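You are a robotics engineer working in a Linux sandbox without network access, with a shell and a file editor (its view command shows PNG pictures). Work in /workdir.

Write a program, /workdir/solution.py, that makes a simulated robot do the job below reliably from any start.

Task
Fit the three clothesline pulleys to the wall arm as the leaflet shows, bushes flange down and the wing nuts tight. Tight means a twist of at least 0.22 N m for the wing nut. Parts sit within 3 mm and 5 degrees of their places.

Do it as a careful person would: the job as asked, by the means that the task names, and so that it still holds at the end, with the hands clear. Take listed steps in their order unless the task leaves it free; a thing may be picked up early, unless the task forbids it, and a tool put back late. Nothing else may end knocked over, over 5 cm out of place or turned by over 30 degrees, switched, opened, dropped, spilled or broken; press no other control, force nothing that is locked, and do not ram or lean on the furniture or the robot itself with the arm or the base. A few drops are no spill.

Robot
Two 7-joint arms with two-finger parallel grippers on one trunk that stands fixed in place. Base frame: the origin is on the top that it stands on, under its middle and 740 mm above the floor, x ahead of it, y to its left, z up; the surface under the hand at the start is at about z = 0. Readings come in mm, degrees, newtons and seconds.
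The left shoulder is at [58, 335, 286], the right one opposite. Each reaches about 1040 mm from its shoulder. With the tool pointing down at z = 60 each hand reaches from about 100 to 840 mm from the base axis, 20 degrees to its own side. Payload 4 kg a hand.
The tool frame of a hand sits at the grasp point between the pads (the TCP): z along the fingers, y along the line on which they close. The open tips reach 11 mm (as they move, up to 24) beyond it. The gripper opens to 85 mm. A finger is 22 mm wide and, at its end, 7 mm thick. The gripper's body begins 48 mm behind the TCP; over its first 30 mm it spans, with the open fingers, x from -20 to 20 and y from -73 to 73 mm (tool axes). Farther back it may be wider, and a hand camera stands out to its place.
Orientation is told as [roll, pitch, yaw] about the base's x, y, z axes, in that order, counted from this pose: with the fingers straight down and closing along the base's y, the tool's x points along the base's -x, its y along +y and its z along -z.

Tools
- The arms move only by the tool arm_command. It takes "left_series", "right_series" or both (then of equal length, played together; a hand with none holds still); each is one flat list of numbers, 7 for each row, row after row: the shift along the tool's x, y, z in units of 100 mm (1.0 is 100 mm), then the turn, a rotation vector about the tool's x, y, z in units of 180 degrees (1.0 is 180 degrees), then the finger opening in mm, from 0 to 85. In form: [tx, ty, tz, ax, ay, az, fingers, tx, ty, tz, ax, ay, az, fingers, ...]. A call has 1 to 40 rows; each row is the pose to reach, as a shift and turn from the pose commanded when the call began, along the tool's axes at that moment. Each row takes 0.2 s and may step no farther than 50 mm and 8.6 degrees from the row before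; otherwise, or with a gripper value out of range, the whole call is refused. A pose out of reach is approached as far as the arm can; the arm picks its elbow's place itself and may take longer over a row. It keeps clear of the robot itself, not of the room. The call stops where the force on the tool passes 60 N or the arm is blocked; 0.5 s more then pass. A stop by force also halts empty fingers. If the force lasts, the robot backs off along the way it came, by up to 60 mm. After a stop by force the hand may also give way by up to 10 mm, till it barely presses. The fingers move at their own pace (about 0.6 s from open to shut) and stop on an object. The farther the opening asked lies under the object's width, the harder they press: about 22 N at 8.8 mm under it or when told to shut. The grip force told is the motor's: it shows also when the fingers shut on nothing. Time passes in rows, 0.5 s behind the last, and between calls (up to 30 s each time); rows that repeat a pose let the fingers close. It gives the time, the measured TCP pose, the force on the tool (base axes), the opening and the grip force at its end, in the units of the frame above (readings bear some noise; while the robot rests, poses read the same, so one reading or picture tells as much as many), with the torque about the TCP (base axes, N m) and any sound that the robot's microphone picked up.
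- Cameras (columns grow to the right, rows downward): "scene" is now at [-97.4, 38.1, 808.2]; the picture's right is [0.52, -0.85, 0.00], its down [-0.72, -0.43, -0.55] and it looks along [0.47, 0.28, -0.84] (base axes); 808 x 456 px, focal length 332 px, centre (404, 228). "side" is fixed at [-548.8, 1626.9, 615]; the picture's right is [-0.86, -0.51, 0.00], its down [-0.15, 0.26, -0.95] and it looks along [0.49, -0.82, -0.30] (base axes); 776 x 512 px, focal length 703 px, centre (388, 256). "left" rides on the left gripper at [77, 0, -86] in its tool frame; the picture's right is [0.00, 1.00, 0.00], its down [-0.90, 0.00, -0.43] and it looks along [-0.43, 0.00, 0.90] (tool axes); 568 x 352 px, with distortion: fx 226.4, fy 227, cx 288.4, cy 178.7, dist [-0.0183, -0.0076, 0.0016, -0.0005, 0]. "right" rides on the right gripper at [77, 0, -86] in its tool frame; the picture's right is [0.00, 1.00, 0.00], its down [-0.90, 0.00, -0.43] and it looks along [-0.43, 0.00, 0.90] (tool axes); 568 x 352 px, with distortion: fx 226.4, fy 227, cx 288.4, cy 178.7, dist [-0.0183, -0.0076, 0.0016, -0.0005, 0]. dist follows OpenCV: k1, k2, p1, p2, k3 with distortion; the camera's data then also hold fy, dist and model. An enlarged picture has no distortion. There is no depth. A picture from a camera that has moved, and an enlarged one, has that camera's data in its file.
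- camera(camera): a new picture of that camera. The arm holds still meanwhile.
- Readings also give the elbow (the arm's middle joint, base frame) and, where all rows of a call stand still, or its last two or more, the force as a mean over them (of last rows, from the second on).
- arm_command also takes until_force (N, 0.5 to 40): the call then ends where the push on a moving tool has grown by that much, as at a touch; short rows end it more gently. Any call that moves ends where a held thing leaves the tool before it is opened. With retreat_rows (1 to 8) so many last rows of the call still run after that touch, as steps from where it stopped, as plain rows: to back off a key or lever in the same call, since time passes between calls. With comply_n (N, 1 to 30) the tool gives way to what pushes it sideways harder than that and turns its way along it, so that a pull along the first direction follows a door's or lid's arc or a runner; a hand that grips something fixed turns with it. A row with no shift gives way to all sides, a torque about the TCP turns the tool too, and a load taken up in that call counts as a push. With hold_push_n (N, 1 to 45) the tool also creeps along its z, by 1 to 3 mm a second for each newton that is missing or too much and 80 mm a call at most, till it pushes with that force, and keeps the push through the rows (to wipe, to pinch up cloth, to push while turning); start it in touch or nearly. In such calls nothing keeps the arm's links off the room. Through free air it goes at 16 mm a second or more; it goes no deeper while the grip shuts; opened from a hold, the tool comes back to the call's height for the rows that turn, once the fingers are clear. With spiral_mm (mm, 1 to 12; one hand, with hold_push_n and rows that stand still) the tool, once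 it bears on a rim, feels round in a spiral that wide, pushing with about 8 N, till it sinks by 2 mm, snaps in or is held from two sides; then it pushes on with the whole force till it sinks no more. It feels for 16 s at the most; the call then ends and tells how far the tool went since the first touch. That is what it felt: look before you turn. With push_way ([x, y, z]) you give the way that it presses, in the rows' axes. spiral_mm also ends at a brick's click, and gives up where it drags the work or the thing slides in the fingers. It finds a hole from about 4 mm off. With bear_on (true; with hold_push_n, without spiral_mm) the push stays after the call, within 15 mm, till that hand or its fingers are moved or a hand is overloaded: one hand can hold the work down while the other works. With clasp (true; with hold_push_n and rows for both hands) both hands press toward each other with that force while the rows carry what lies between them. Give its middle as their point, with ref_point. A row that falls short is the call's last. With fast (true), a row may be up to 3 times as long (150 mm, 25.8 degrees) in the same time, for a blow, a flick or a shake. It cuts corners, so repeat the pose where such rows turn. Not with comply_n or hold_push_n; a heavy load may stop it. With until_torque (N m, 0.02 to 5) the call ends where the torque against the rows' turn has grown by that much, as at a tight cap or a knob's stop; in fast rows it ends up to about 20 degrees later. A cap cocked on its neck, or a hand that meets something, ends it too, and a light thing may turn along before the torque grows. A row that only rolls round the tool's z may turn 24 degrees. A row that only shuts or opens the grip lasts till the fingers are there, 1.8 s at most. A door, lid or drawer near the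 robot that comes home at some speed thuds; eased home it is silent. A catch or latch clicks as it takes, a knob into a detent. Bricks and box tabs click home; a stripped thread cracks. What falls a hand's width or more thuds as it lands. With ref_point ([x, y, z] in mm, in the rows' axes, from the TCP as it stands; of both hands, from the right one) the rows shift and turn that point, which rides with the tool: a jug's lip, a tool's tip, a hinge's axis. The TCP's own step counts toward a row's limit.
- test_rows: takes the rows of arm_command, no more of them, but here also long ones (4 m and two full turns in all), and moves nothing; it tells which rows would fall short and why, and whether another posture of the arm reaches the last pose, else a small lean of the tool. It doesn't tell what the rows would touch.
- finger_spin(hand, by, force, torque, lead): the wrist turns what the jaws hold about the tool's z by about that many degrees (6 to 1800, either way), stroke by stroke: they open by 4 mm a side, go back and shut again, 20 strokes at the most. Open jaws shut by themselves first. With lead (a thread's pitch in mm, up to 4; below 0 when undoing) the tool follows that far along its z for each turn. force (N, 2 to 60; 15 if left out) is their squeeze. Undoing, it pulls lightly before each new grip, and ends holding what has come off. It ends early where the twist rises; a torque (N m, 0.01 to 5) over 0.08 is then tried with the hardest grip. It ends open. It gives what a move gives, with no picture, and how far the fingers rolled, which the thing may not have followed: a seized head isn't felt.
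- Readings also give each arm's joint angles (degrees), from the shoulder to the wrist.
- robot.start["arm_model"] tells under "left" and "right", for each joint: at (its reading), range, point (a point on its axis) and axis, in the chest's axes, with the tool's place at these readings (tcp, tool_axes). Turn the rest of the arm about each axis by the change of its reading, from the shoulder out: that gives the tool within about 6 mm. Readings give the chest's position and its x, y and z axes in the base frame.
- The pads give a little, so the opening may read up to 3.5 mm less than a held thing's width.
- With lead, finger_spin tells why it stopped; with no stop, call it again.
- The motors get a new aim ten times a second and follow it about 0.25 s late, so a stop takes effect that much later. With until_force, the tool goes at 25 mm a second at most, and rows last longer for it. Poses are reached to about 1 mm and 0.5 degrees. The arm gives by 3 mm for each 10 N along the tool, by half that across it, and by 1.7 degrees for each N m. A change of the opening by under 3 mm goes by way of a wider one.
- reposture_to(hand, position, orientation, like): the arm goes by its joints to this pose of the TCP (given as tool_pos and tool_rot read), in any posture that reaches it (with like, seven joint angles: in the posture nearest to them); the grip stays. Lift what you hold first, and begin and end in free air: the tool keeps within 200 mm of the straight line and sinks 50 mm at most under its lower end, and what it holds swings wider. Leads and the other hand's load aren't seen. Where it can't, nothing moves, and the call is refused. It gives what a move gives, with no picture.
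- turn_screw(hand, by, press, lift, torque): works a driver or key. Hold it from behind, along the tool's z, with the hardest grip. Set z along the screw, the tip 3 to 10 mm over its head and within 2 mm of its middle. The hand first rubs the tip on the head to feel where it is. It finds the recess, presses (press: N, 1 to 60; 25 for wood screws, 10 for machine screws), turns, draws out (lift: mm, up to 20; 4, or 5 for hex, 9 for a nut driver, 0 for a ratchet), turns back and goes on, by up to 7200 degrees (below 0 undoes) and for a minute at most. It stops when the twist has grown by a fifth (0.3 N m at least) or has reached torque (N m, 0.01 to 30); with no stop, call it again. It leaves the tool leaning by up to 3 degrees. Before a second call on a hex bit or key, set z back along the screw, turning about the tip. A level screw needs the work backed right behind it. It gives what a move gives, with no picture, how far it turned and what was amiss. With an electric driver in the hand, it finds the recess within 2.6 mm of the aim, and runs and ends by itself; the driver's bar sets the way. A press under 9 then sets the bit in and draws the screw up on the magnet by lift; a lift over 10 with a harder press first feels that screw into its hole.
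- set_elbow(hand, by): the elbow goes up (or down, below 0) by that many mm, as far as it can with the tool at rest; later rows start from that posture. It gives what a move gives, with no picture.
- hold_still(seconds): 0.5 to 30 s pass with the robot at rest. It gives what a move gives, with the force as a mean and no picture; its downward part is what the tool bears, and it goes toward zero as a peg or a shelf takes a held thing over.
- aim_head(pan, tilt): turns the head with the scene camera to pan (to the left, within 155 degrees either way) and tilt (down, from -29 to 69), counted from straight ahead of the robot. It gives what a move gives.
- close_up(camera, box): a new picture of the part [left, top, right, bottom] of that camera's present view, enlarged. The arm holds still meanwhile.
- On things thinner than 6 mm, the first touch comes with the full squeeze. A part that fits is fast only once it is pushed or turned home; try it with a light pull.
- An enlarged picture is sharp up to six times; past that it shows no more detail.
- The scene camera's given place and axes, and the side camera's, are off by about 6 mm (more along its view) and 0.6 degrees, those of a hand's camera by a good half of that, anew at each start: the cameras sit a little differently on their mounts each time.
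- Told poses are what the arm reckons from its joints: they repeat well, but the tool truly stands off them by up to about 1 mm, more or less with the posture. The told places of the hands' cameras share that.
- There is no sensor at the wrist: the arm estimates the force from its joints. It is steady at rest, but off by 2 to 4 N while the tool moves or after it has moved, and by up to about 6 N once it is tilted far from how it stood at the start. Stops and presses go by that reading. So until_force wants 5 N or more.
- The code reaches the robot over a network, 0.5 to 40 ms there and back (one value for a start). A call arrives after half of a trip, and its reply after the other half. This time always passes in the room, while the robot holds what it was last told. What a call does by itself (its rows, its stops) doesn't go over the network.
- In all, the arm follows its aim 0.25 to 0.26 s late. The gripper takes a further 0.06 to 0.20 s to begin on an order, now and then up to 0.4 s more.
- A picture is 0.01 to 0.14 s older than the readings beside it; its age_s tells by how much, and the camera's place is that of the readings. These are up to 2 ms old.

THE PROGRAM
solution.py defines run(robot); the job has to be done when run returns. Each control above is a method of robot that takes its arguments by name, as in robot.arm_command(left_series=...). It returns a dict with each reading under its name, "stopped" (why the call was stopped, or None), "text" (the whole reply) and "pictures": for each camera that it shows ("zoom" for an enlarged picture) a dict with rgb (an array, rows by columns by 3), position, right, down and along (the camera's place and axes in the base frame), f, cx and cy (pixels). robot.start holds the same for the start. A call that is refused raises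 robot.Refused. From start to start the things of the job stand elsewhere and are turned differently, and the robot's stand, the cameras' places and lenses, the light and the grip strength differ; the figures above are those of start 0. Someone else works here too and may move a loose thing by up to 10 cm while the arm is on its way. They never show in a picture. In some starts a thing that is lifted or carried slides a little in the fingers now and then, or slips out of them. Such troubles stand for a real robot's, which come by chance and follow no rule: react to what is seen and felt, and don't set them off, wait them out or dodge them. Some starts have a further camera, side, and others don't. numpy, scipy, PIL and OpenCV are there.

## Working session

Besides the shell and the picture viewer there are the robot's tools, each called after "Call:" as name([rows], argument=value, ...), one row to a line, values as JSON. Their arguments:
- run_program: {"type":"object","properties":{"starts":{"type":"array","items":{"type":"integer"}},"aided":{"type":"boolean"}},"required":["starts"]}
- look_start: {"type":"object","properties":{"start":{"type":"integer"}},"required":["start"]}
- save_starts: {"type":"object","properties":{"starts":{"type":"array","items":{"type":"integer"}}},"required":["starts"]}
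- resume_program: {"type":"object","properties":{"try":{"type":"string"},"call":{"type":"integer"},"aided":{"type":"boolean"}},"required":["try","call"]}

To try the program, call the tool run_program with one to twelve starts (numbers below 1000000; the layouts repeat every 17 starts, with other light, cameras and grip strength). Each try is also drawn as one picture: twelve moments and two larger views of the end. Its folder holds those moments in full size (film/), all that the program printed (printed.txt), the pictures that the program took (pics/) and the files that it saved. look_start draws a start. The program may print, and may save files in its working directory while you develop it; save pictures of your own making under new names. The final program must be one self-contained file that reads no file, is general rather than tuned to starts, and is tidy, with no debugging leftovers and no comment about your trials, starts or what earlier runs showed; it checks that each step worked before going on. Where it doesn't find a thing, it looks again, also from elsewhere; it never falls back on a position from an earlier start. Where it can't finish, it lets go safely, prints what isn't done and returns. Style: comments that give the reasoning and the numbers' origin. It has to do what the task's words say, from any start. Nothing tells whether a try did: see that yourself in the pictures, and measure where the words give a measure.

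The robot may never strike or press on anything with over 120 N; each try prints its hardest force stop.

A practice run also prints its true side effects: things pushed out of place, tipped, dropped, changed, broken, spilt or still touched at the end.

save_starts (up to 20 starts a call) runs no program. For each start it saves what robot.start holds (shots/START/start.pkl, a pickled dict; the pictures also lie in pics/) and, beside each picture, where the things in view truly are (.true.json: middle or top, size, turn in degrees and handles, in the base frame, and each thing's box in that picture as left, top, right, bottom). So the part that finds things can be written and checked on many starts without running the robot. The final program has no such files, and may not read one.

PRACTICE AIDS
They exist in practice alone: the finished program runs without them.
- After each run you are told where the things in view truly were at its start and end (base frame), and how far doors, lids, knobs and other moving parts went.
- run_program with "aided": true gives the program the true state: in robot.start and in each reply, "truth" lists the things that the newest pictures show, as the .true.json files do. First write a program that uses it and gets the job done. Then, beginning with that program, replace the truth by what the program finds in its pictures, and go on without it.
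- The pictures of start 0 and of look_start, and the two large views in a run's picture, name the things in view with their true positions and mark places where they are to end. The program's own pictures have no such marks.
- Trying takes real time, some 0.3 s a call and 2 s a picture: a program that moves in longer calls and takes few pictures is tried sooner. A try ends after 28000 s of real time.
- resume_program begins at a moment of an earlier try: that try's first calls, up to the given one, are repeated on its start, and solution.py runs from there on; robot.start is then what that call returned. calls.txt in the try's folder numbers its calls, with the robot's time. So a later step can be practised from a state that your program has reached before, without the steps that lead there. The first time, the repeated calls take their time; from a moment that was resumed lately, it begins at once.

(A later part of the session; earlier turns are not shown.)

```bash
cd /workdir && cat src/40_body.py src/50_world.py
```

```text
# ---------------------------------------------------------------------------
# The robot's body: joint angles for a pose, and the room that an arm takes up.
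# ---------------------------------------------------------------------------

# From robot.start["arm_model"], without the joints' sideways offsets of about 10 mm. That is
# close enough to judge reach and clearance; the robot itself finds the exact angles.
SHOULDERS = {"left": np.array([60.0, 330.0, 286.0]), "right": np.array([60.0, -330.0, 286.0])}
UPPER_ARM, FOREARM, WRIST_TO_TCP = 420.8, 314.3, 309.5
JOINT_SENSE = {"left": np.array([-1, 1, 1, 1, 1, 1, 1]), "right": np.array([1, 1, -1, 1, -1, 1, -1])}
# Well inside the joints' ranges, so that the small moves at a pose meet no limit.
JOINTS_LOW = np.array([-160, -100, -150, 22, -150, 12, -145])
JOINTS_HIGH = np.array([160, 100, 150, 142, 150, 110, 145])
PAD_HALF_WIDTH, FINGER_THICKNESS = 11.0, 7.0
FINGER_SPARE = 14.0  # the fingers open this much wider than what they take or leave
LINK_BALLS = 16  # so many of an arm's balls stand for its two long links; the hand's follow


def frames(positions, axes):
    poses = np.tile(np.eye(4), (len(positions), 1, 1))
    poses[:, :3, 3], poses[:, :3, :3] = positions, axes
    return poses


def swing(about_z, about_y):
    return Rotation.from_euler("ZY", np.c_[about_z, about_y], degrees=True).as_matrix()


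def bearings(vectors):
    """The two angles of the swing that turns z onto each unit vector."""
    return heading(vectors.T), np.degrees(np.arccos(np.clip(vectors[:, 2], -1, 1)))


def arm_at(hand, joints):
    """The elbow's places and the tool's poses for rows of joint angles."""
    angle = (joints * JOINT_SENSE[hand]).T
    upper = swing(angle[0], angle[1])
    fore = upper @ swing(angle[2], angle[3])
    tool = fore @ swing(angle[4], angle[5]) @ swing(angle[6] + 180, 0 * angle[6])
    elbows = SHOULDERS[hand] + UPPER_ARM * upper[:, :, 2]
    return elbows, frames(elbows + FOREARM * fore[:, :, 2] + WRIST_TO_TCP * tool[:, :, 2], tool)


def joints_for(hand, poses, swivel=0.0):
    """Joint angles for each tool pose, with the elbow swung by swivel from straight up."""
    reach = poses[:, :3, 3] - WRIST_TO_TCP * poses[:, :3, 2] - SHOULDERS[hand]
    distance, way = length(reach)[:, None], unit(reach)
    along = np.clip((UPPER_ARM ** 2 - FOREARM ** 2 + distance ** 2) / (2 * distance), -UPPER_ARM, UPPER_ARM)
    up = unit(Z - way * way[:, 2:])
    aside = np.cos(np.radians(swivel)) * up + np.sin(np.radians(swivel)) * np.cross(way, up)
    elbows = way * along + aside * np.sqrt(UPPER_ARM ** 2 - along ** 2)
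    angles, axes = [], np.eye(3)[None]
    for link in (unit(elbows), unit(reach - elbows), poses[:, :3, 2]):
        angles += bearings((link[:, None] @ axes)[:, 0])
        if len(angles) == 2:
            # An elbow behind the shoulder leans back, rather than the arm turning round.
            behind = (elbows[:, :2] * way[:, :2]).sum(1) < 0
            angles = [wrapped(angles[0] + 180 * behind), np.where(behind, -angles[1], angles[1])]
        axes = axes @ swing(*angles[-2:])
    angles.append(heading(-(poses[:, None, :3, 0] @ axes)[:, 0].T))
    return np.transpose(angles) * JOINT_SENSE[hand]


def joint_room(joints):
    """How far the joint that is nearest to a limit is from it; below 0 if it is beyond."""
    return np.minimum(joints - JOINTS_LOW, JOINTS_HIGH - joints).min(-1)


def tip_reach(opening):
    """How far the finger tips stand beyond the TCP: 11 mm when open, 24 when shut.

    Between these they move on the arc of their links, which are 57 mm long.
    """
    return 11 + (np.sqrt(57.15 ** 2 - (opening / 2 - 4.9) ** 2) - 43) * 13 / 14.1


def balls_along(start, end, radius):
    """Balls (x, y, z, radius) that fill a rod."""
    count = 2 + int(length(np.subtract(end, start)) / radius)
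    return np.c_[np.linspace(start, end, count), np.full(count, radius)]


@lru_cache(64)
def hand_balls(opening):
    """The hand in its tool frame: the told sizes, and beyond them what the cameras show."""
    tip, gap = tip_reach(opening), opening / 2
    rods = [((0, 0, -85), (0, 0, -140), 40), ((0, 0, -170), (0, 0, -WRIST_TO_TCP), 48),
            ((76, 0, -92), (45, 0, -125), 24), ((-38, 0, -88), (-38, 0, -120), 22),
            ((55, -28, -175), (55, 28, -175), 26)]
    for side in (-1, 1):
        rods += [((-7, side * (gap + 4), tip - z), (7, side * (gap + 4), tip - z), 4) for z in (4, 11)]
        rods += [((-5, side * (gap + 6), tip - z), (5, side * (gap + 6), tip - z), 7) for z in (21, 32)]
        rods += [((0, side * (gap + 12), tip - 48), (0, side * (36 + gap * 0.4), -72), 17)]
    return np.vstack([balls_along(*rod) for rod in rods])


def arm_balls(hand, elbows, poses, carried):
    """For each posture, the balls of both long links and those carried in the tool's frame."""
    share = np.linspace(0, 1, LINK_BALLS // 2)[:, None]
    wrists = poses[:, :3, 3] - WRIST_TO_TCP * poses[:, :3, 2]
    links = [a[:, None] + (b - a)[:, None] * share for a, b in ((SHOULDERS[hand][None], elbows), (elbows, wrists))]
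    tool = carried[:, :3] @ poses[:, :3, :3].transpose(0, 2, 1) + poses[:, None, :3, 3]
    radii = np.r_[np.full(LINK_BALLS, 54.0), carried[:, 3]]
    return np.dstack([np.hstack(links + [tool]), np.tile(radii, (len(poses), 1))])


def pedestal_balls(hand):
    return balls_along(SHOULDERS[hand] * (1, 1, 0), SHOULDERS[hand], 52)


# The mast stands at the origin on a round foot with a bracket, and leans back to the head.
MAST_BALLS = np.vstack([balls_along((0, 0, 0), (0, 0, 40), 56), balls_along((-100, 0, 85), (62, 0, 85), 32),
                        balls_along((-15, 0, 100), (-170, 0, 760), 28), [(-165, 0, 850, 100)]])
TRUNK_BALLS = np.vstack([MAST_BALLS, *map(pedestal_balls, SHOULDERS)])
NO_BALLS = np.zeros((0, 4))


# ---------------------------------------------------------------------------
# What is known of the things on the table, and how near the robot comes to them.
# ---------------------------------------------------------------------------


# A way to hold a part: its width across the pads, the points between them that they should
# cover, the turn of the line on which they close from the part's y, and the height in the
# part's frame that the fingers stay above.
Hold = namedtuple("Hold", "width touch yaw floor_z", defaults=(0, -np.inf))
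TIP_GAP = 1.2  # the tool stands off its told pose by up to 1 mm


@dataclass(frozen=True, eq=False)
class Kind:
    name: str
    shape: Shape
    half: tuple      # the half sizes of its footprint along x and y, inside the rounding
    rounding: float
    height: float
    period: float    # the turn about its bore that leaves it the same; 0 if it is round
    seat_z: float    # the height of its base when it has been put on its stud
    holds: tuple     # the first is the usual one, the others serve where it lies awkwardly
    rests: tuple     # its axes as it can lie on a table: upright, on its side, and in other ways
    slack: float     # set down with up to this tilt, it rocks onto its base

    def yaws(self):
        """The turns about its bore that leave it the same."""
        return np.arange(0, 360, self.period or 15)

    def radius(self):
        return np.hypot(*self.half) + self.rounding

    def turns(self, angle):
        """The turn about the upright that a search has to cover."""
        return [angle * Z] if self.period else []

    def lying(self, axes, place, level=0.0):
        """Its pose with these axes, with its lowest point on the level and its middle over the place."""
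        return frame((*(place - axes @ self.shape.middle)[:2], level - (self.shape.corners @ axes[2]).min()), axes)

    def balls(self):
        radius = min(self.half) + self.rounding
        end = Y * (max(self.half) + self.rounding - radius)
        return np.vstack([balls_along(z * Z - end, z * Z + end, radius)
                          for z in (min(radius, self.height / 2), max(self.height - radius, self.height / 2))])

    def grip(self, hold, lean, ups=(Z,)):
        """The load of a hand that leans about its closing line; None if the pads would miss it.

        ups are the directions, in the part's frame, that point up where it is taken and left:
        the finger tips keep TIP_GAP off the table there, and the rest of the hand must clear it too.
        Short of that the pads cover the hold's points as well as may be. They reach up to 12 mm
        past them, so that a part that slides in the fingers is still held.
        """
        axes = turn(hold.yaw * Z) @ turn(lean * Y) @ FINGERS_DOWN
        offsets = grid(0.5, 14 * X, 20 * Z)
        tips = np.mean(hold.touch, 0) + offsets @ axes.T
        outside = (hold.width + FINGER_SPARE) / 2 + FINGER_THICKNESS
        fingers = np.array(list(itertools.product((-PAD_HALF_WIDTH, PAD_HALF_WIDTH), (-outside, outside), (0, -35))))
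        corners = tips[:, None] + fingers @ axes.T
        allowed = corners[..., 2].min(1) >= hold.floor_z
        tables = [(up, (self.shape.corners @ up).min()) for up in ups]
        for up, level in tables:
            allowed &= (corners @ up).min(1) >= level + TIP_GAP - 1e-6
        x, _, z = np.moveaxis((hold.touch - tips[:, None]) @ axes, -1, 0)
        cover = np.clip(np.minimum(1.4 * (PAD_HALF_WIDTH - np.abs(x)), -z), 0, 12).mean(1) * allowed
        best = np.argmax(cover - 0.02 * length(offsets))
        tool = frame(tips[best] - tip_reach(hold.width) * axes[:, 2], axes)
        hand = hand_balls(hold.width + FINGER_SPARE)
        clear = all((apply(tool, hand[:, :3]) @ up - hand[:, 3]).min() > level + 0.5 for up, level in tables)
        return Load(self, inverse(tool), hold.width) if clear and cover[best] >= 1.5 else None


def on_bore(*heights):
    return np.outer(heights, Z)


def tipped(angle, roll=0):
    """The axes of a part that is rolled about its bore and then tipped over."""
    return turn(angle * Y) @ turn(roll * Z)


# The flange lies on the deck and the sheave on the flange (3 mm); the guard's plate lies on the
# bush (24 mm). A nut first rests on the stud's chamfer. A bush is held by its barrel or flange,
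# a sheave by both rims, a guard by its legs or across its plate, and a nut by its wing tips or
# hub. The rests are the faces of each shape's hull on which it would not topple, and the slack
# is 0.6 of the tilt at which it would.
BUSHES = Kind("bush", BUSH, (0, 0), 12, 24, 0, DECK_Z,
              (Hold(15, on_bore(13, 18, 23), floor_z=5), Hold(24, on_bore(1.5))),
              (tipped(0), tipped(103), tipped(180)), 30)
SHEAVES = Kind("sheave", SHEAVE, (0, 0), 24, 18, 0, DECK_Z + 3,
               (Hold(48, on_bore(3, 16)),),
               (tipped(0), tipped(90)), 40)
GUARDS = Kind("guard", GUARD, (14, 31.5), 0, 36, 180, DECK_Z + 24 - 31.4,
              (Hold(63, grid(8, 8 * X, 8 * Z) * (0.6, 1, 1) + 26 * Z), Hold(28, grid(5, 5 * Y) + 33 * Z, yaw=90)),
              (tipped(0), tipped(90), tipped(180), tipped(90, 90)), 16)
NUTS = Kind("wing nut", NUT, (0, 11), 10, 22, 180, STUD_TOP_Z - 2.5,
            (Hold(41, on_bore(14, 18)), Hold(18, on_bore(4, 9), yaw=90)),
            (tipped(0), tipped(120), tipped(99, 10), tipped(99, -10), tipped(49, 90)), 30)
KINDS = (BUSHES, SHEAVES, GUARDS, NUTS)  # in the leaflet's order
NUT_TIGHT_Z = GUARDS.seat_z + GUARDS.height
PITCH = 1.25  # of the M8 studs

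TABLE_HALF = (400, 700)
# The leaflet's board leans back by 145 mm over its height of 262 mm; its prop ends at 193 mm.
LEAFLET_HALF_WIDTH, LEAFLET_TOP, LEAFLET_DEPTH = 210, np.array([145.0, 0.0, 262.0]), 193
# Nothing that lies on the table, wherever it may be put, is higher than the wall plate.
CLUTTER_Z = 82
# How far off a camera may place a thing, from its told errors and its distance to the table.
HEAD_ERROR, HAND_ERROR = 45.0, 10.0


@dataclass(eq=False)
class Part:
    kind: Kind
    pose: np.ndarray

    def middle(self):
        return apply(self.pose, self.kind.shape.middle)

    def stands(self):
        """Whether it stands upright on the table."""
        return tilt(self.pose) < 1 and self.pose[2, 3] < 1

    def screen(self):
        return self.kind.shape, self.pose

    def solid(self):
        (x, y), kind = self.kind.half, self.kind
        return solid(self.pose, (-x, x), (-y, y), (0, kind.height), kind.rounding)


@dataclass(eq=False)
class Load(Part):
    """A part in a hand, with its pose in the tool's frame."""
    width: float  # across the pads

    def opening(self):
        return self.width + FINGER_SPARE


Solid = namedtuple("Solid", "pose half rounding")  # a box, widened all round its z by the rounding


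def solid(pose, x_range, y_range, z_range, rounding=0.0):
    low, high = np.transpose([x_range, y_range, z_range])
    return Solid(pose @ frame((low + high) / 2), (high - low) / 2, rounding)


def points_in(box, margin=0.0):
    shares = np.array(list(itertools.product(np.linspace(-1, 1, 4), repeat=3)))
    return apply(box.pose, shares * (box.half + (box.rounding, box.rounding, 0) + margin))


def gaps(balls, solids):
    """The distance from each ball to the nearest solid; below 0 where it is in one."""
    nearest = np.full(balls.shape[:-1], np.inf)
    for box in solids:
        x, y, z = np.moveaxis(np.abs(apply(inverse(box.pose), balls[..., :3])) - box.half, -1, 0)
        nearest = np.minimum(nearest, corner_gap(corner_gap(x, y) - box.rounding, z))
    return nearest - balls[..., 3]


def corner_gap(a, b):
    return np.hypot(np.maximum(a, 0), np.maximum(b, 0)) + np.minimum(np.maximum(a, b), 0)


def ball_gaps(balls, others):
    """The distance from each ball to the nearest of the other balls."""
    distances = cdist(balls[..., :3].reshape(-1, 3), others[:, :3]) - others[:, 3]
    return distances.min(1, initial=np.inf).reshape(balls.shape[:-1]) - balls[..., 3]


@dataclass
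class World:
    table: np.ndarray = None    # its middle, with x toward the wall behind the leaflet
    leaflet: np.ndarray = None  # the middle of its lower edge, with x toward its back
    doubt: float = HEAD_ERROR   # how far off the leaflet may be
    wall_arm: np.ndarray = None
    wall_arm_sure: bool = False
    slid: np.ndarray = field(default_factory=lambda: 0 * X)  # how far the robot has moved the wall arm
    loose: list = field(default_factory=list)
    fitted: tuple = field(default_factory=lambda: ([], [], []))  # each stud's parts, in its frame
    unchecked: set = field(default_factory=set)                  # studs that may hold one part more
    tight: set = field(default_factory=set)

    def stud(self, index, z=0.0):
        return self.wall_arm @ frame((STUD_X[index], 0, z))

    def stud_through(self, part):
        """The stud that the part is on, or None."""
        return next((index for index in range(3) if apart(self.stud(index), part.pose) < 10), None)

    def stack(self, index):
        return [Part(part.kind, self.stud(index) @ part.pose) for part in self.fitted[index]]

    def stacks(self):
        return [part for index in range(3) for part in self.stack(index)]

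    def assembly(self):
        """The shape of the wall arm with all that is fitted to it."""
        return Shape(*WALL_ARM.solids, *[Placed(part.kind.shape, shifted(part.pose, x * X))
                                         for x, parts in zip(STUD_X, self.fitted) for part in parts])

    def next_kind(self, index):
        return KINDS[len(self.fitted[index])]

    def lacking(self, kind):
        return [index for index, parts in enumerate(self.fitted) if len(parts) <= KINDS.index(kind)]

    def of_kind(self, kind):
        return [part for part in self.loose if part.kind is kind]

    def leaflet_solids(self, margin=0.0):
        wide = (-LEAFLET_HALF_WIDTH - margin, LEAFLET_HALF_WIDTH + margin)
        board = self.leaflet @ frame(axes=turn(Y * angle_between(LEAFLET_TOP, Z)))
        return [solid(board, (-margin, 20), wide, (-margin, length(LEAFLET_TOP) + margin)),
                solid(self.leaflet, (LEAFLET_TOP[0] / 2, LEAFLET_DEPTH + margin), wide, (0, LEAFLET_TOP[2] / 2))]

    def room_solids(self):
        """The leaflet, and the walls along the table's back and its right end."""
        far, (deep, wide) = 2000, np.subtract(TABLE_HALF, HEAD_ERROR)
        return self.leaflet_solids(self.doubt) + [solid(self.table, (deep, far), (-far, far), (0, far)),
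                                                  solid(self.table, (-far, far), (-far, -wide), (0, far))]

    def wall_arm_solids(self, but_stud=None):
        """The deck first, then all that rises above it."""
        solids = [solid(self.wall_arm, (-180, 140), (-27, 27), (0, DECK_Z)),
                  solid(self.wall_arm, (-185, -180), (-45, 45), (0, 80))]
        for index in set(range(3)) - {but_stud}:
            solids += [solid(self.stud(index), (0, 0), (0, 0), (0, STUD_TOP_Z), 4)]
            solids += [part.solid() for part in self.stack(index)]
        return solids

    def clutter_solids(self, but_part=None, but_stud=None):
        return self.wall_arm_solids(but_stud) + [part.solid() for part in self.loose if part is not but_part]
```

```bash
cd /workdir && cat src/60_robot.py src/70_moves.py
```

```text
# ---------------------------------------------------------------------------
# The robot's controls: cameras and arms.
# ---------------------------------------------------------------------------


class Trouble(Exception):
    """A step did not work out. The job looks again and tries anew."""


class Refusal(Trouble):
    """The robot would not take a call, and nothing has moved."""


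class Link:
    """Passes calls on to the robot and keeps the newest of each reading."""

    def __init__(self, robot):
        self.robot = robot
        self.readings = dict(robot.start)

    def call(self, control, **arguments):
        try:
            reply = getattr(self.robot, control)(**arguments)
        except self.robot.Refused as refusal:
            raise Refusal(f"{control} was refused: {refusal}") from refusal
        self.readings.update(reply)
        return reply


class HandCamera:
    """Takes enlarged pictures only, as these have no distortion."""

    def __init__(self, arm):
        self.arm = arm
        self.first = View(arm.link.robot.start["pictures"][arm.hand])
        self.on_hand = inverse(arm.pose()) @ self.first.told
        self.mounting = np.eye(4)
        self.calibrated = False

    def sight(self, tool_pose):
        return Sight(tool_pose @ self.on_hand @ self.mounting, self.first.f, self.first.centre, self.first.size)

    def cut(self, middle, zoom):
        """A picture of the view about this pixel. Beyond six times it would get no sharper."""
        self.arm.settle()
        extent = np.round(self.first.size / np.clip(zoom, 1, 6))
        low = np.clip(np.round(middle - extent / 2), 0, self.first.size - extent)
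        reply = self.arm.link.call("close_up", camera=self.arm.hand, box=[int(v) for v in (*low, *(low + extent))])
        return View(reply["pictures"]["zoom"], self.mounting)

    def whole(self):
        return self.cut(self.first.centre, 1)

    def around(self, point, radius):
        sight = self.sight(self.arm.pose())
        return self.cut(sight.project(point), sight.size[1] / (2 * radius * sight.pixels_per_mm(point)))


class Arm:
    def __init__(self, link, hand):
        self.link, self.hand = link, hand
        # Rows count from the pose last commanded, which the arm trails while it moves or presses.
        self.aim = self.pose()
        self.at_rest = True
        self.fingers = self.spread = 85.0  # the opening that is asked for, and the last one but for a grip
        self.load = None
        self.camera = HandCamera(self)

    def reading(self, name):
        return np.array(self.link.readings[f"{self.hand}_{name}"], float)

    def pose(self):
        axes = Rotation.from_euler("xyz", self.reading("tool_rot"), degrees=True).as_matrix()
        return frame(self.reading("tool_pos"), axes @ FINGERS_DOWN)

    def joints(self):
        return self.reading("joint angles")

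    def opening(self):
        return float(self.reading("opening"))

    def torque(self):
        """The torque on the tool about the upright."""
        return self.reading("torque")[2]

    def carried_balls(self):
        return carried_balls(self.opening(), self.load)

    def balls(self):
        return arm_balls(self.hand, self.reading("elbow")[None], self.pose()[None], self.carried_balls())[0]

    def held(self):
        """Its load, with its pose in the base frame."""
        return Part(self.load.kind, self.pose() @ self.load.pose)

    def finger_screen(self):
        """The fingers as a (shape, pose) that hides what lies behind them."""
        gap, tip = self.opening() / 2, tip_reach(self.opening())
        return Shape(*[block((-11.5, 11.5), sorted((side * (gap + 0.2), side * (gap + 9))), (tip - 60, tip + 0.5))
                       for side in (1, -1)]), self.pose()

    def settle(self):
        """Lets the arm come to rest, as a picture is a little older than the readings."""
        if not self.at_rest:
            self.link.call("hold_still", seconds=0.5)
            self.at_rest = True

    def has_lost_load(self):
        return self.load is not None and self.opening() < 3

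    def conclude(self, reply, goal, by_touch=False):
        """Notes where a move has left the arm; tells whether it ended early."""
        stopped = bool(reply["stopped"])
        # The arm keeps within 1 mm and 0.5 degrees of its aim, and gives 3 mm for each 10 N.
        error = inverse(goal) @ self.pose()
        short = length(error[:3, 3]) > 8 or length(turn_of(error[:3, :3])) > 4
        self.aim, self.at_rest = self.pose() if stopped or short else goal, False
        if self.has_lost_load():
            raise Trouble(f"the {self.load.kind.name} has left the {self.hand} hand")
        if (stopped and not by_touch) or (short and not stopped):
            raise Trouble(f"the {self.hand} arm did not get there: {reply['stopped'] or 'out of reach'}")
        return stopped

    def follow(self, poses, **feeling):
        """Runs a row for each pose; tells whether they ended early."""
        series = []
        for pose in poses:
            step = inverse(self.aim) @ pose
            series += [*step[:3, 3] / 100, *turn_of(step[:3, :3]) / 180, self.fingers]
        reply = self.link.call("arm_command", **{f"{self.hand}_series": [float(v) for v in series]}, **feeling)
        return self.conclude(reply, poses[-1], bool(feeling))

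    def move(self, *goals, stride=20.0, **feeling):
        """Goes straight from goal to goal, by stride mm and 8 degrees a row at the most."""
        poses = [self.aim]
        for goal in goals:
            start = poses[-1]
            step = inverse(start) @ goal
            shift, vector = step[:3, 3], turn_of(step[:3, :3])
            count = 1 + int(max(length(shift) / stride, length(vector) / 8))
            poses += [start @ frame(shift * k / count, turn(vector * k / count)) for k in range(1, count + 1)]
        return any(self.follow(poses[first:first + 40], **feeling) for first in range(1, len(poses), 40))

    def feel(self, *goals, stride=5.0):
        """Goes slowly; tells whether it touched something. The force reading errs by up to 4 N."""
        return self.move(*goals, stride=stride, until_force=9.0)

    def swing(self, pivot, angle):
        """Turns the hand about the upright through the pivot."""
        count = 1 + int(abs(angle) / 8)
        self.follow([turned_about(self.aim, pivot, Z * angle * k / count) for k in range(1, count + 1)])

    def roll(self, angle, **feeling):
        """Turns the hand about its own z; a positive angle tightens a nut."""
        # The last joint makes 70 degrees a second; beyond that the whole arm would swing along.
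        count = 1 + int(abs(angle) / 12)
        return self.follow([self.aim @ upright(0, 0, 0, angle * k / count) for k in range(1, count + 1)], **feeling)

    def set_fingers(self, opening):
        opening = min(opening, 85.0)
        if opening != self.fingers:
            self.fingers, self.spread = opening, opening or self.spread
            self.follow([self.aim])

    def release(self):
        """Opens the fingers as far as they were before they closed."""
        self.load = None
        self.set_fingers(self.spread)

    def close_on(self, width):
        """Shuts the fingers; tells whether they hold that width. It reads up to 3.5 mm less."""
        self.set_fingers(0)
        return -4 < self.opening() - width < 2.5

    def reposture(self, joints):
        goal = arm_at(self.hand, joints[None])[1][0]
        angles = Rotation.from_matrix(goal[:3, :3] @ FINGERS_DOWN).as_euler("xyz", degrees=True)
        reply = self.link.call("reposture_to", hand=self.hand, position=goal[:3, 3].tolist(),
                               orientation=angles.tolist(), like=joints.tolist())
        self.conclude(reply, goal)


def carried_balls(opening, load):
    """The balls of a hand and of the part that it holds, in the tool's frame."""
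    if not load:
        return hand_balls(opening)
    held = load.kind.balls()
    return np.vstack([hand_balls(opening), np.c_[apply(load.pose, held[:, :3]), held[:, 3]]])


# ---------------------------------------------------------------------------
# Choosing postures, and getting the arms there without touching anything.
# ---------------------------------------------------------------------------

HOVER_Z = CLUTTER_Z + 14  # the lowest point of a hand and its load before and after each descent
JOINT_SPEED = 20.0        # degrees a second, in reposture_to
IMPOSSIBLE = 1e4          # the cost of what cannot be done
SWIVELS = (0, -30, 30)    # the elbow stays up unless it is in the way there
ROOM_GAP, ARM_GAP = 8.0, 20.0  # the least that is kept from what stands fixed, and from the other arm

# A checked way to work somewhere: the tool's pose there, the pose and joints from which it
# comes down, the balls that the arm passes through, and its drawbacks, counted as seconds.
Stance = namedtuple("Stance", "arm pose hover joints balls cost")


def hover_over(pose, carried):
    lowest = (apply(pose, carried[:, :3])[:, 2] - carried[:, 3]).min()
    return shifted(pose, Z * (HOVER_Z - lowest))


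def descent(pose, carried, set_back=0.0):
    """The route straight down to a pose. Its hover may be set back from the camera's side."""
    above = hover_over(pose, carried)
    heights = np.linspace(0, above[2, 3] - pose[2, 3], 5)
    return [shifted(above, -set_back * np.cross(pose[:3, 1], -Z))] + [shifted(pose, z * Z) for z in heights]


def airy_joints(hand, bearings, radii, heights, rolls):
    """Postures high over the table, with the elbow up and the fingers down."""
    cases = np.array(list(itertools.product(bearings, radii, heights, rolls)))
    poses = [upright(*SHOULDERS[hand][:2], height, bearing) @ frame(radius * X, turn(180 * Z) @ FINGERS_DOWN)
             for bearing, radius, height, _ in cases]
    joints = joints_for(hand, np.array(poses))
    joints[:, 6] = cases[:, 3]
    return joints[joint_room(joints) >= 0]


def seconds(start, end):
    return np.abs(end - start).max(-1) / JOINT_SPEED


def alike(first, second):
    return first.arm is second.arm and np.abs(first.joints - second.joints).max() < 22


def cheapest(stances):
    return min((stance.cost for stance in stances), default=IMPOSSIBLE)


class Mover:
    def __init__(self, world, arms):
        self.world, self.arms = world, arms
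        self.last = None    # the stance last gone to
        self.shunned = []   # stances at which, or on the way to which, something went wrong
        self.random = np.random.default_rng(0)

    def other(self, arm):
        return self.arms[1 - self.arms.index(arm)]

    def room_gaps(self, arm, balls):
        """For each posture's balls, how far they keep from all that is tall and stands fixed."""
        # The other arm's shoulder stays where it is, however that arm makes room.
        other = self.other(arm).hand
        fixed = np.vstack([MAST_BALLS, pedestal_balls(other), [*SHOULDERS[other] + 20 * Z, 54 + ARM_GAP]])
        own = ball_gaps(balls[..., LINK_BALLS:, :], pedestal_balls(arm.hand)).min(-1)
        balls = balls[..., 2:, :]  # nor can its own shoulder keep farther off
        return np.minimum(np.minimum(gaps(balls, self.world.room_solids()), ball_gaps(balls, fixed)).min(-1), own)

    def stances(self, arm, routes, opening, clutter, load=None):
        """Checks routes. Each holds a hover pose, the working pose and others that are passed.

        The last joint cannot reach a span of 70 degrees, so poses that are turned by 60 at the
        most from one to the next prove that it can turn through them all.
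        """
        if not routes:
            return []
        routes, found = np.array(routes), []
        carried, hand = carried_balls(opening, load), slice(LINK_BALLS, LINK_BALLS + len(hand_balls(opening)))
        for swivel in SWIVELS:
            joints = joints_for(arm.hand, routes.reshape(-1, 4, 4), swivel).reshape(len(routes), -1, 7)
            # Where the arm already stands, the limits give by 3 degrees and 3 mm, or it would dither.
            give = 3.0 * (np.abs(joints[:, 0] - arm.joints()).max(1) < 15)
            limits = joint_room(joints).min(1)
            usable = np.flatnonzero(limits + give >= 0)
            if not usable.size or any(stance.cost < 3 for stance in found):
                continue
            balls = arm_balls(arm.hand, *arm_at(arm.hand, joints[usable].reshape(-1, 7)), carried)
            over_table = (balls[:, hand, 2] - balls[:, hand, 3]).reshape(len(usable), -1).min(1)
            near = gaps(balls[:, hand], clutter).reshape(len(usable), -1).min(1)
            room = self.room_gaps(arm, balls).reshape(len(usable), -1).min(1)
            costs = (np.maximum(12 - near, 0) + np.maximum(40 - room, 0) / 5 + np.maximum(4 - limits[usable], 0) / 2
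                     + abs(swivel) / 10)
            for k in np.flatnonzero((over_table > 0) & (near > 1.5) & (room + give[usable] > ROOM_GAP)):
                hover, pose = routes[usable[k], :2]
                passed = balls.reshape(len(usable), -1, 4)[k]
                found.append(self.rated(Stance(arm, pose, hover, joints[usable[k], 0], passed, costs[k])))
        return found

    def airy_stances(self, arm, radii, rolls):
        joints = airy_joints(arm.hand, range(-150, 180, 25), radii, (220, 380), rolls)
        elbows, poses = arm_at(arm.hand, joints)
        balls = arm_balls(arm.hand, elbows, poses, arm.carried_balls())
        room = self.room_gaps(arm, balls)
        return [self.rated(Stance(arm, poses[k], poses[k], joints[k], balls[k], max(40 - room[k], 0) / 2))
                for k in np.flatnonzero(room > ROOM_GAP)]

    def switch_cost(self, arm):
        """The arm that worked last mostly has to make room for the other."""
        return 7.0 if self.last and self.last.arm is not arm else 0.0

    def rated(self, stance):
        return stance._replace(cost=stance.cost + 15 * sum(alike(stance, old) for old in self.shunned))

    def effort(self, stance):
        return stance.cost + seconds(stance.arm.joints(), stance.joints) + self.switch_cost(stance.arm)

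    def shun_last(self):
        if self.last:
            self.shunned.append(self.last)

    def spare_room(self, arm, joints, others, offsets=0.0):
        """For each posture, how much more than needed it keeps from room, other balls and clutter."""
        balls = arm_balls(arm.hand, *arm_at(arm.hand, joints), arm.carried_balls()) + offsets
        return np.array([self.room_gaps(arm, balls) - ROOM_GAP, ball_gaps(balls, others).min(1) - ARM_GAP,
                         (balls[..., 2] - balls[..., 3]).min(1) - CLUTTER_Z - 3])

    def route(self, stance, others, patience=0):
        """The quickest row of postures to the stance that avoids these balls; None if there is none.

        It passes through raised and airy postures and, with patience, through random ones near those.
        """
        arm, postures = stance.arm, [stance.arm.joints(), stance.joints]
        between = []
        for joints, pose in zip(postures, (arm.pose(), stance.hover)):
            raised = np.array([shifted(pose, Z * rise) for rise in (60, 180)])
            bearings = heading(pose[:3, 3] - SHOULDERS[arm.hand]) + span(20, 20)
            between += [*(joints_for(arm.hand, raised, swivel) for swivel in SWIVELS),
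                        airy_joints(arm.hand, bearings, (280, 450), (220, 380), [np.clip(joints[6], -140, 140)])]
        between = np.vstack(between)
        between = np.vstack([between, self.random.normal(self.random.choice([*postures, *between], 150 * patience), 15)])
        between = between[(joint_room(between) >= 0) & (self.spare_room(arm, between, others) >= 0).all(0)]
        postures = np.vstack([postures, between[:120]])
        model_error = np.r_[arm.pose()[:3, 3] - arm_at(arm.hand, postures[:1])[1][0, :3, 3], 0]

        @lru_cache(None)
        def is_free(first, second):
            # In reposture_to all joints turn evenly; 2.5 degrees are 35 mm at full reach.
            change = postures[second] - postures[first]
            share = np.linspace(0, 1, 4 + int(np.abs(change).max() / 2.5))[:, None]
            joints = postures[first] + change * share
            spare = self.spare_room(arm, joints, others, (1 - share[:, None]) * model_error * (first == 0))
            # An arm that stands too near to something may leave, but come no nearer.
            allowed = np.minimum(spare[:, :1] - 2, 0) if first == 0 else 0
            # reposture_to refuses a way on which the tool sinks by 50 mm.
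            heights = arm_at(arm.hand, joints)[1][:, 2, 3]
            return (spare >= allowed).all() and heights.min() > heights[[0, -1]].min() - 40

        times = 1 + seconds(postures[:, None], postures)
        for _ in range(1500):
            before, way = dijkstra(times, indices=0, return_predecessors=True)[1], [1]
            if before[1] < 0:
                break
            while way[0]:
                way.insert(0, before[way[0]])
            blocked = next((leg for leg in zip(way, way[1:]) if not is_free(*leg)), None)
            if blocked is None:
                return list(postures[way])
            times[blocked] = times[blocked[::-1]] = np.inf
        return None

    def run_route(self, arm, postures):
        for start, end in zip(postures, postures[1:]):
            # reposture_to refuses wide arcs: one of 75 degrees stays within its 200 mm. With a
            # load it also refuses some wide turns of the wrist, which it then takes in halves.
            try:
                if np.abs(end - start)[:6].max() < 75:
                    arm.reposture(end)
                    continue
            except Refusal:
                if np.abs(end - start).max() < 30:
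                    raise
            self.run_route(arm, [start, (start + end) / 2, end])

    def rise(self, arm):
        hover = hover_over(arm.aim, arm.carried_balls())
        if hover[2, 3] > arm.aim[2, 3] + 6:
            arm.move(hover, stride=12.0)

    def make_room(self, arm, stance):
        """Takes the arm well away from the other's stance; returns the other's route there, or None."""
        def drawback(parked):
            gap = ball_gaps(stance.balls, parked.balls)
            return self.effort(parked) - np.minimum(gap, 250).mean() / 20 - min(gap.min(), 100) / 5

        parkings = sorted((parked for parked in self.airy_stances(arm, (280, 400), [0])
                           if ball_gaps(stance.balls, parked.balls).min() > ARM_GAP), key=drawback)
        for patience in (0, 2):
            if self.route(stance, NO_BALLS, patience):
                for parked in parkings[:4] if patience else parkings:
                    away = self.route(parked, stance.arm.balls(), patience)
                    way = away and self.route(stance, parked.balls, patience)
                    if way:
                        self.run_route(arm, away)
                        return way
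        return None

    def travel(self, stances, drawback=None):
        """Goes to the hover of the best stance to which there is a way, and returns that stance."""
        for arm in self.arms:
            self.rise(arm)
        stances = sorted(stances, key=drawback or self.effort)
        for _ in range(5):
            if not stances:
                break
            self.last = stance = stances[0]
            other = self.other(stance.arm)
            wide_berth = other.balls() + (0, 0, 0, 2 * ARM_GAP)
            way = ball_gaps(stance.balls, wide_berth).min() > ARM_GAP and self.route(stance, wide_berth)
            way = way or self.make_room(other, stance)
            if way:
                self.run_route(stance.arm, way)
                return stance
            self.shun_last()
            stances = [rest for rest in stances if not alike(rest, stance)]
        raise Trouble("no posture with a free way to it reaches the place")

    def approach(self, stances, look):
        """Goes to one of stances() and looks, and again if that shows things to be elsewhere."""
        found = stances()
        for _ in range(4):
            there = self.travel(found)
            look(there.arm)
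            found = stances()
            # From this near, the hand can go on without a planned route.
            near = [stance for stance in found if alike(stance, there) and apart(stance.hover, there.hover) < 25]
            if near and min(map(self.effort, near)) < min(map(self.effort, found)) + 5:
                return min(near, key=self.effort)
        raise Trouble("the place is not where it is seen from afar")
```

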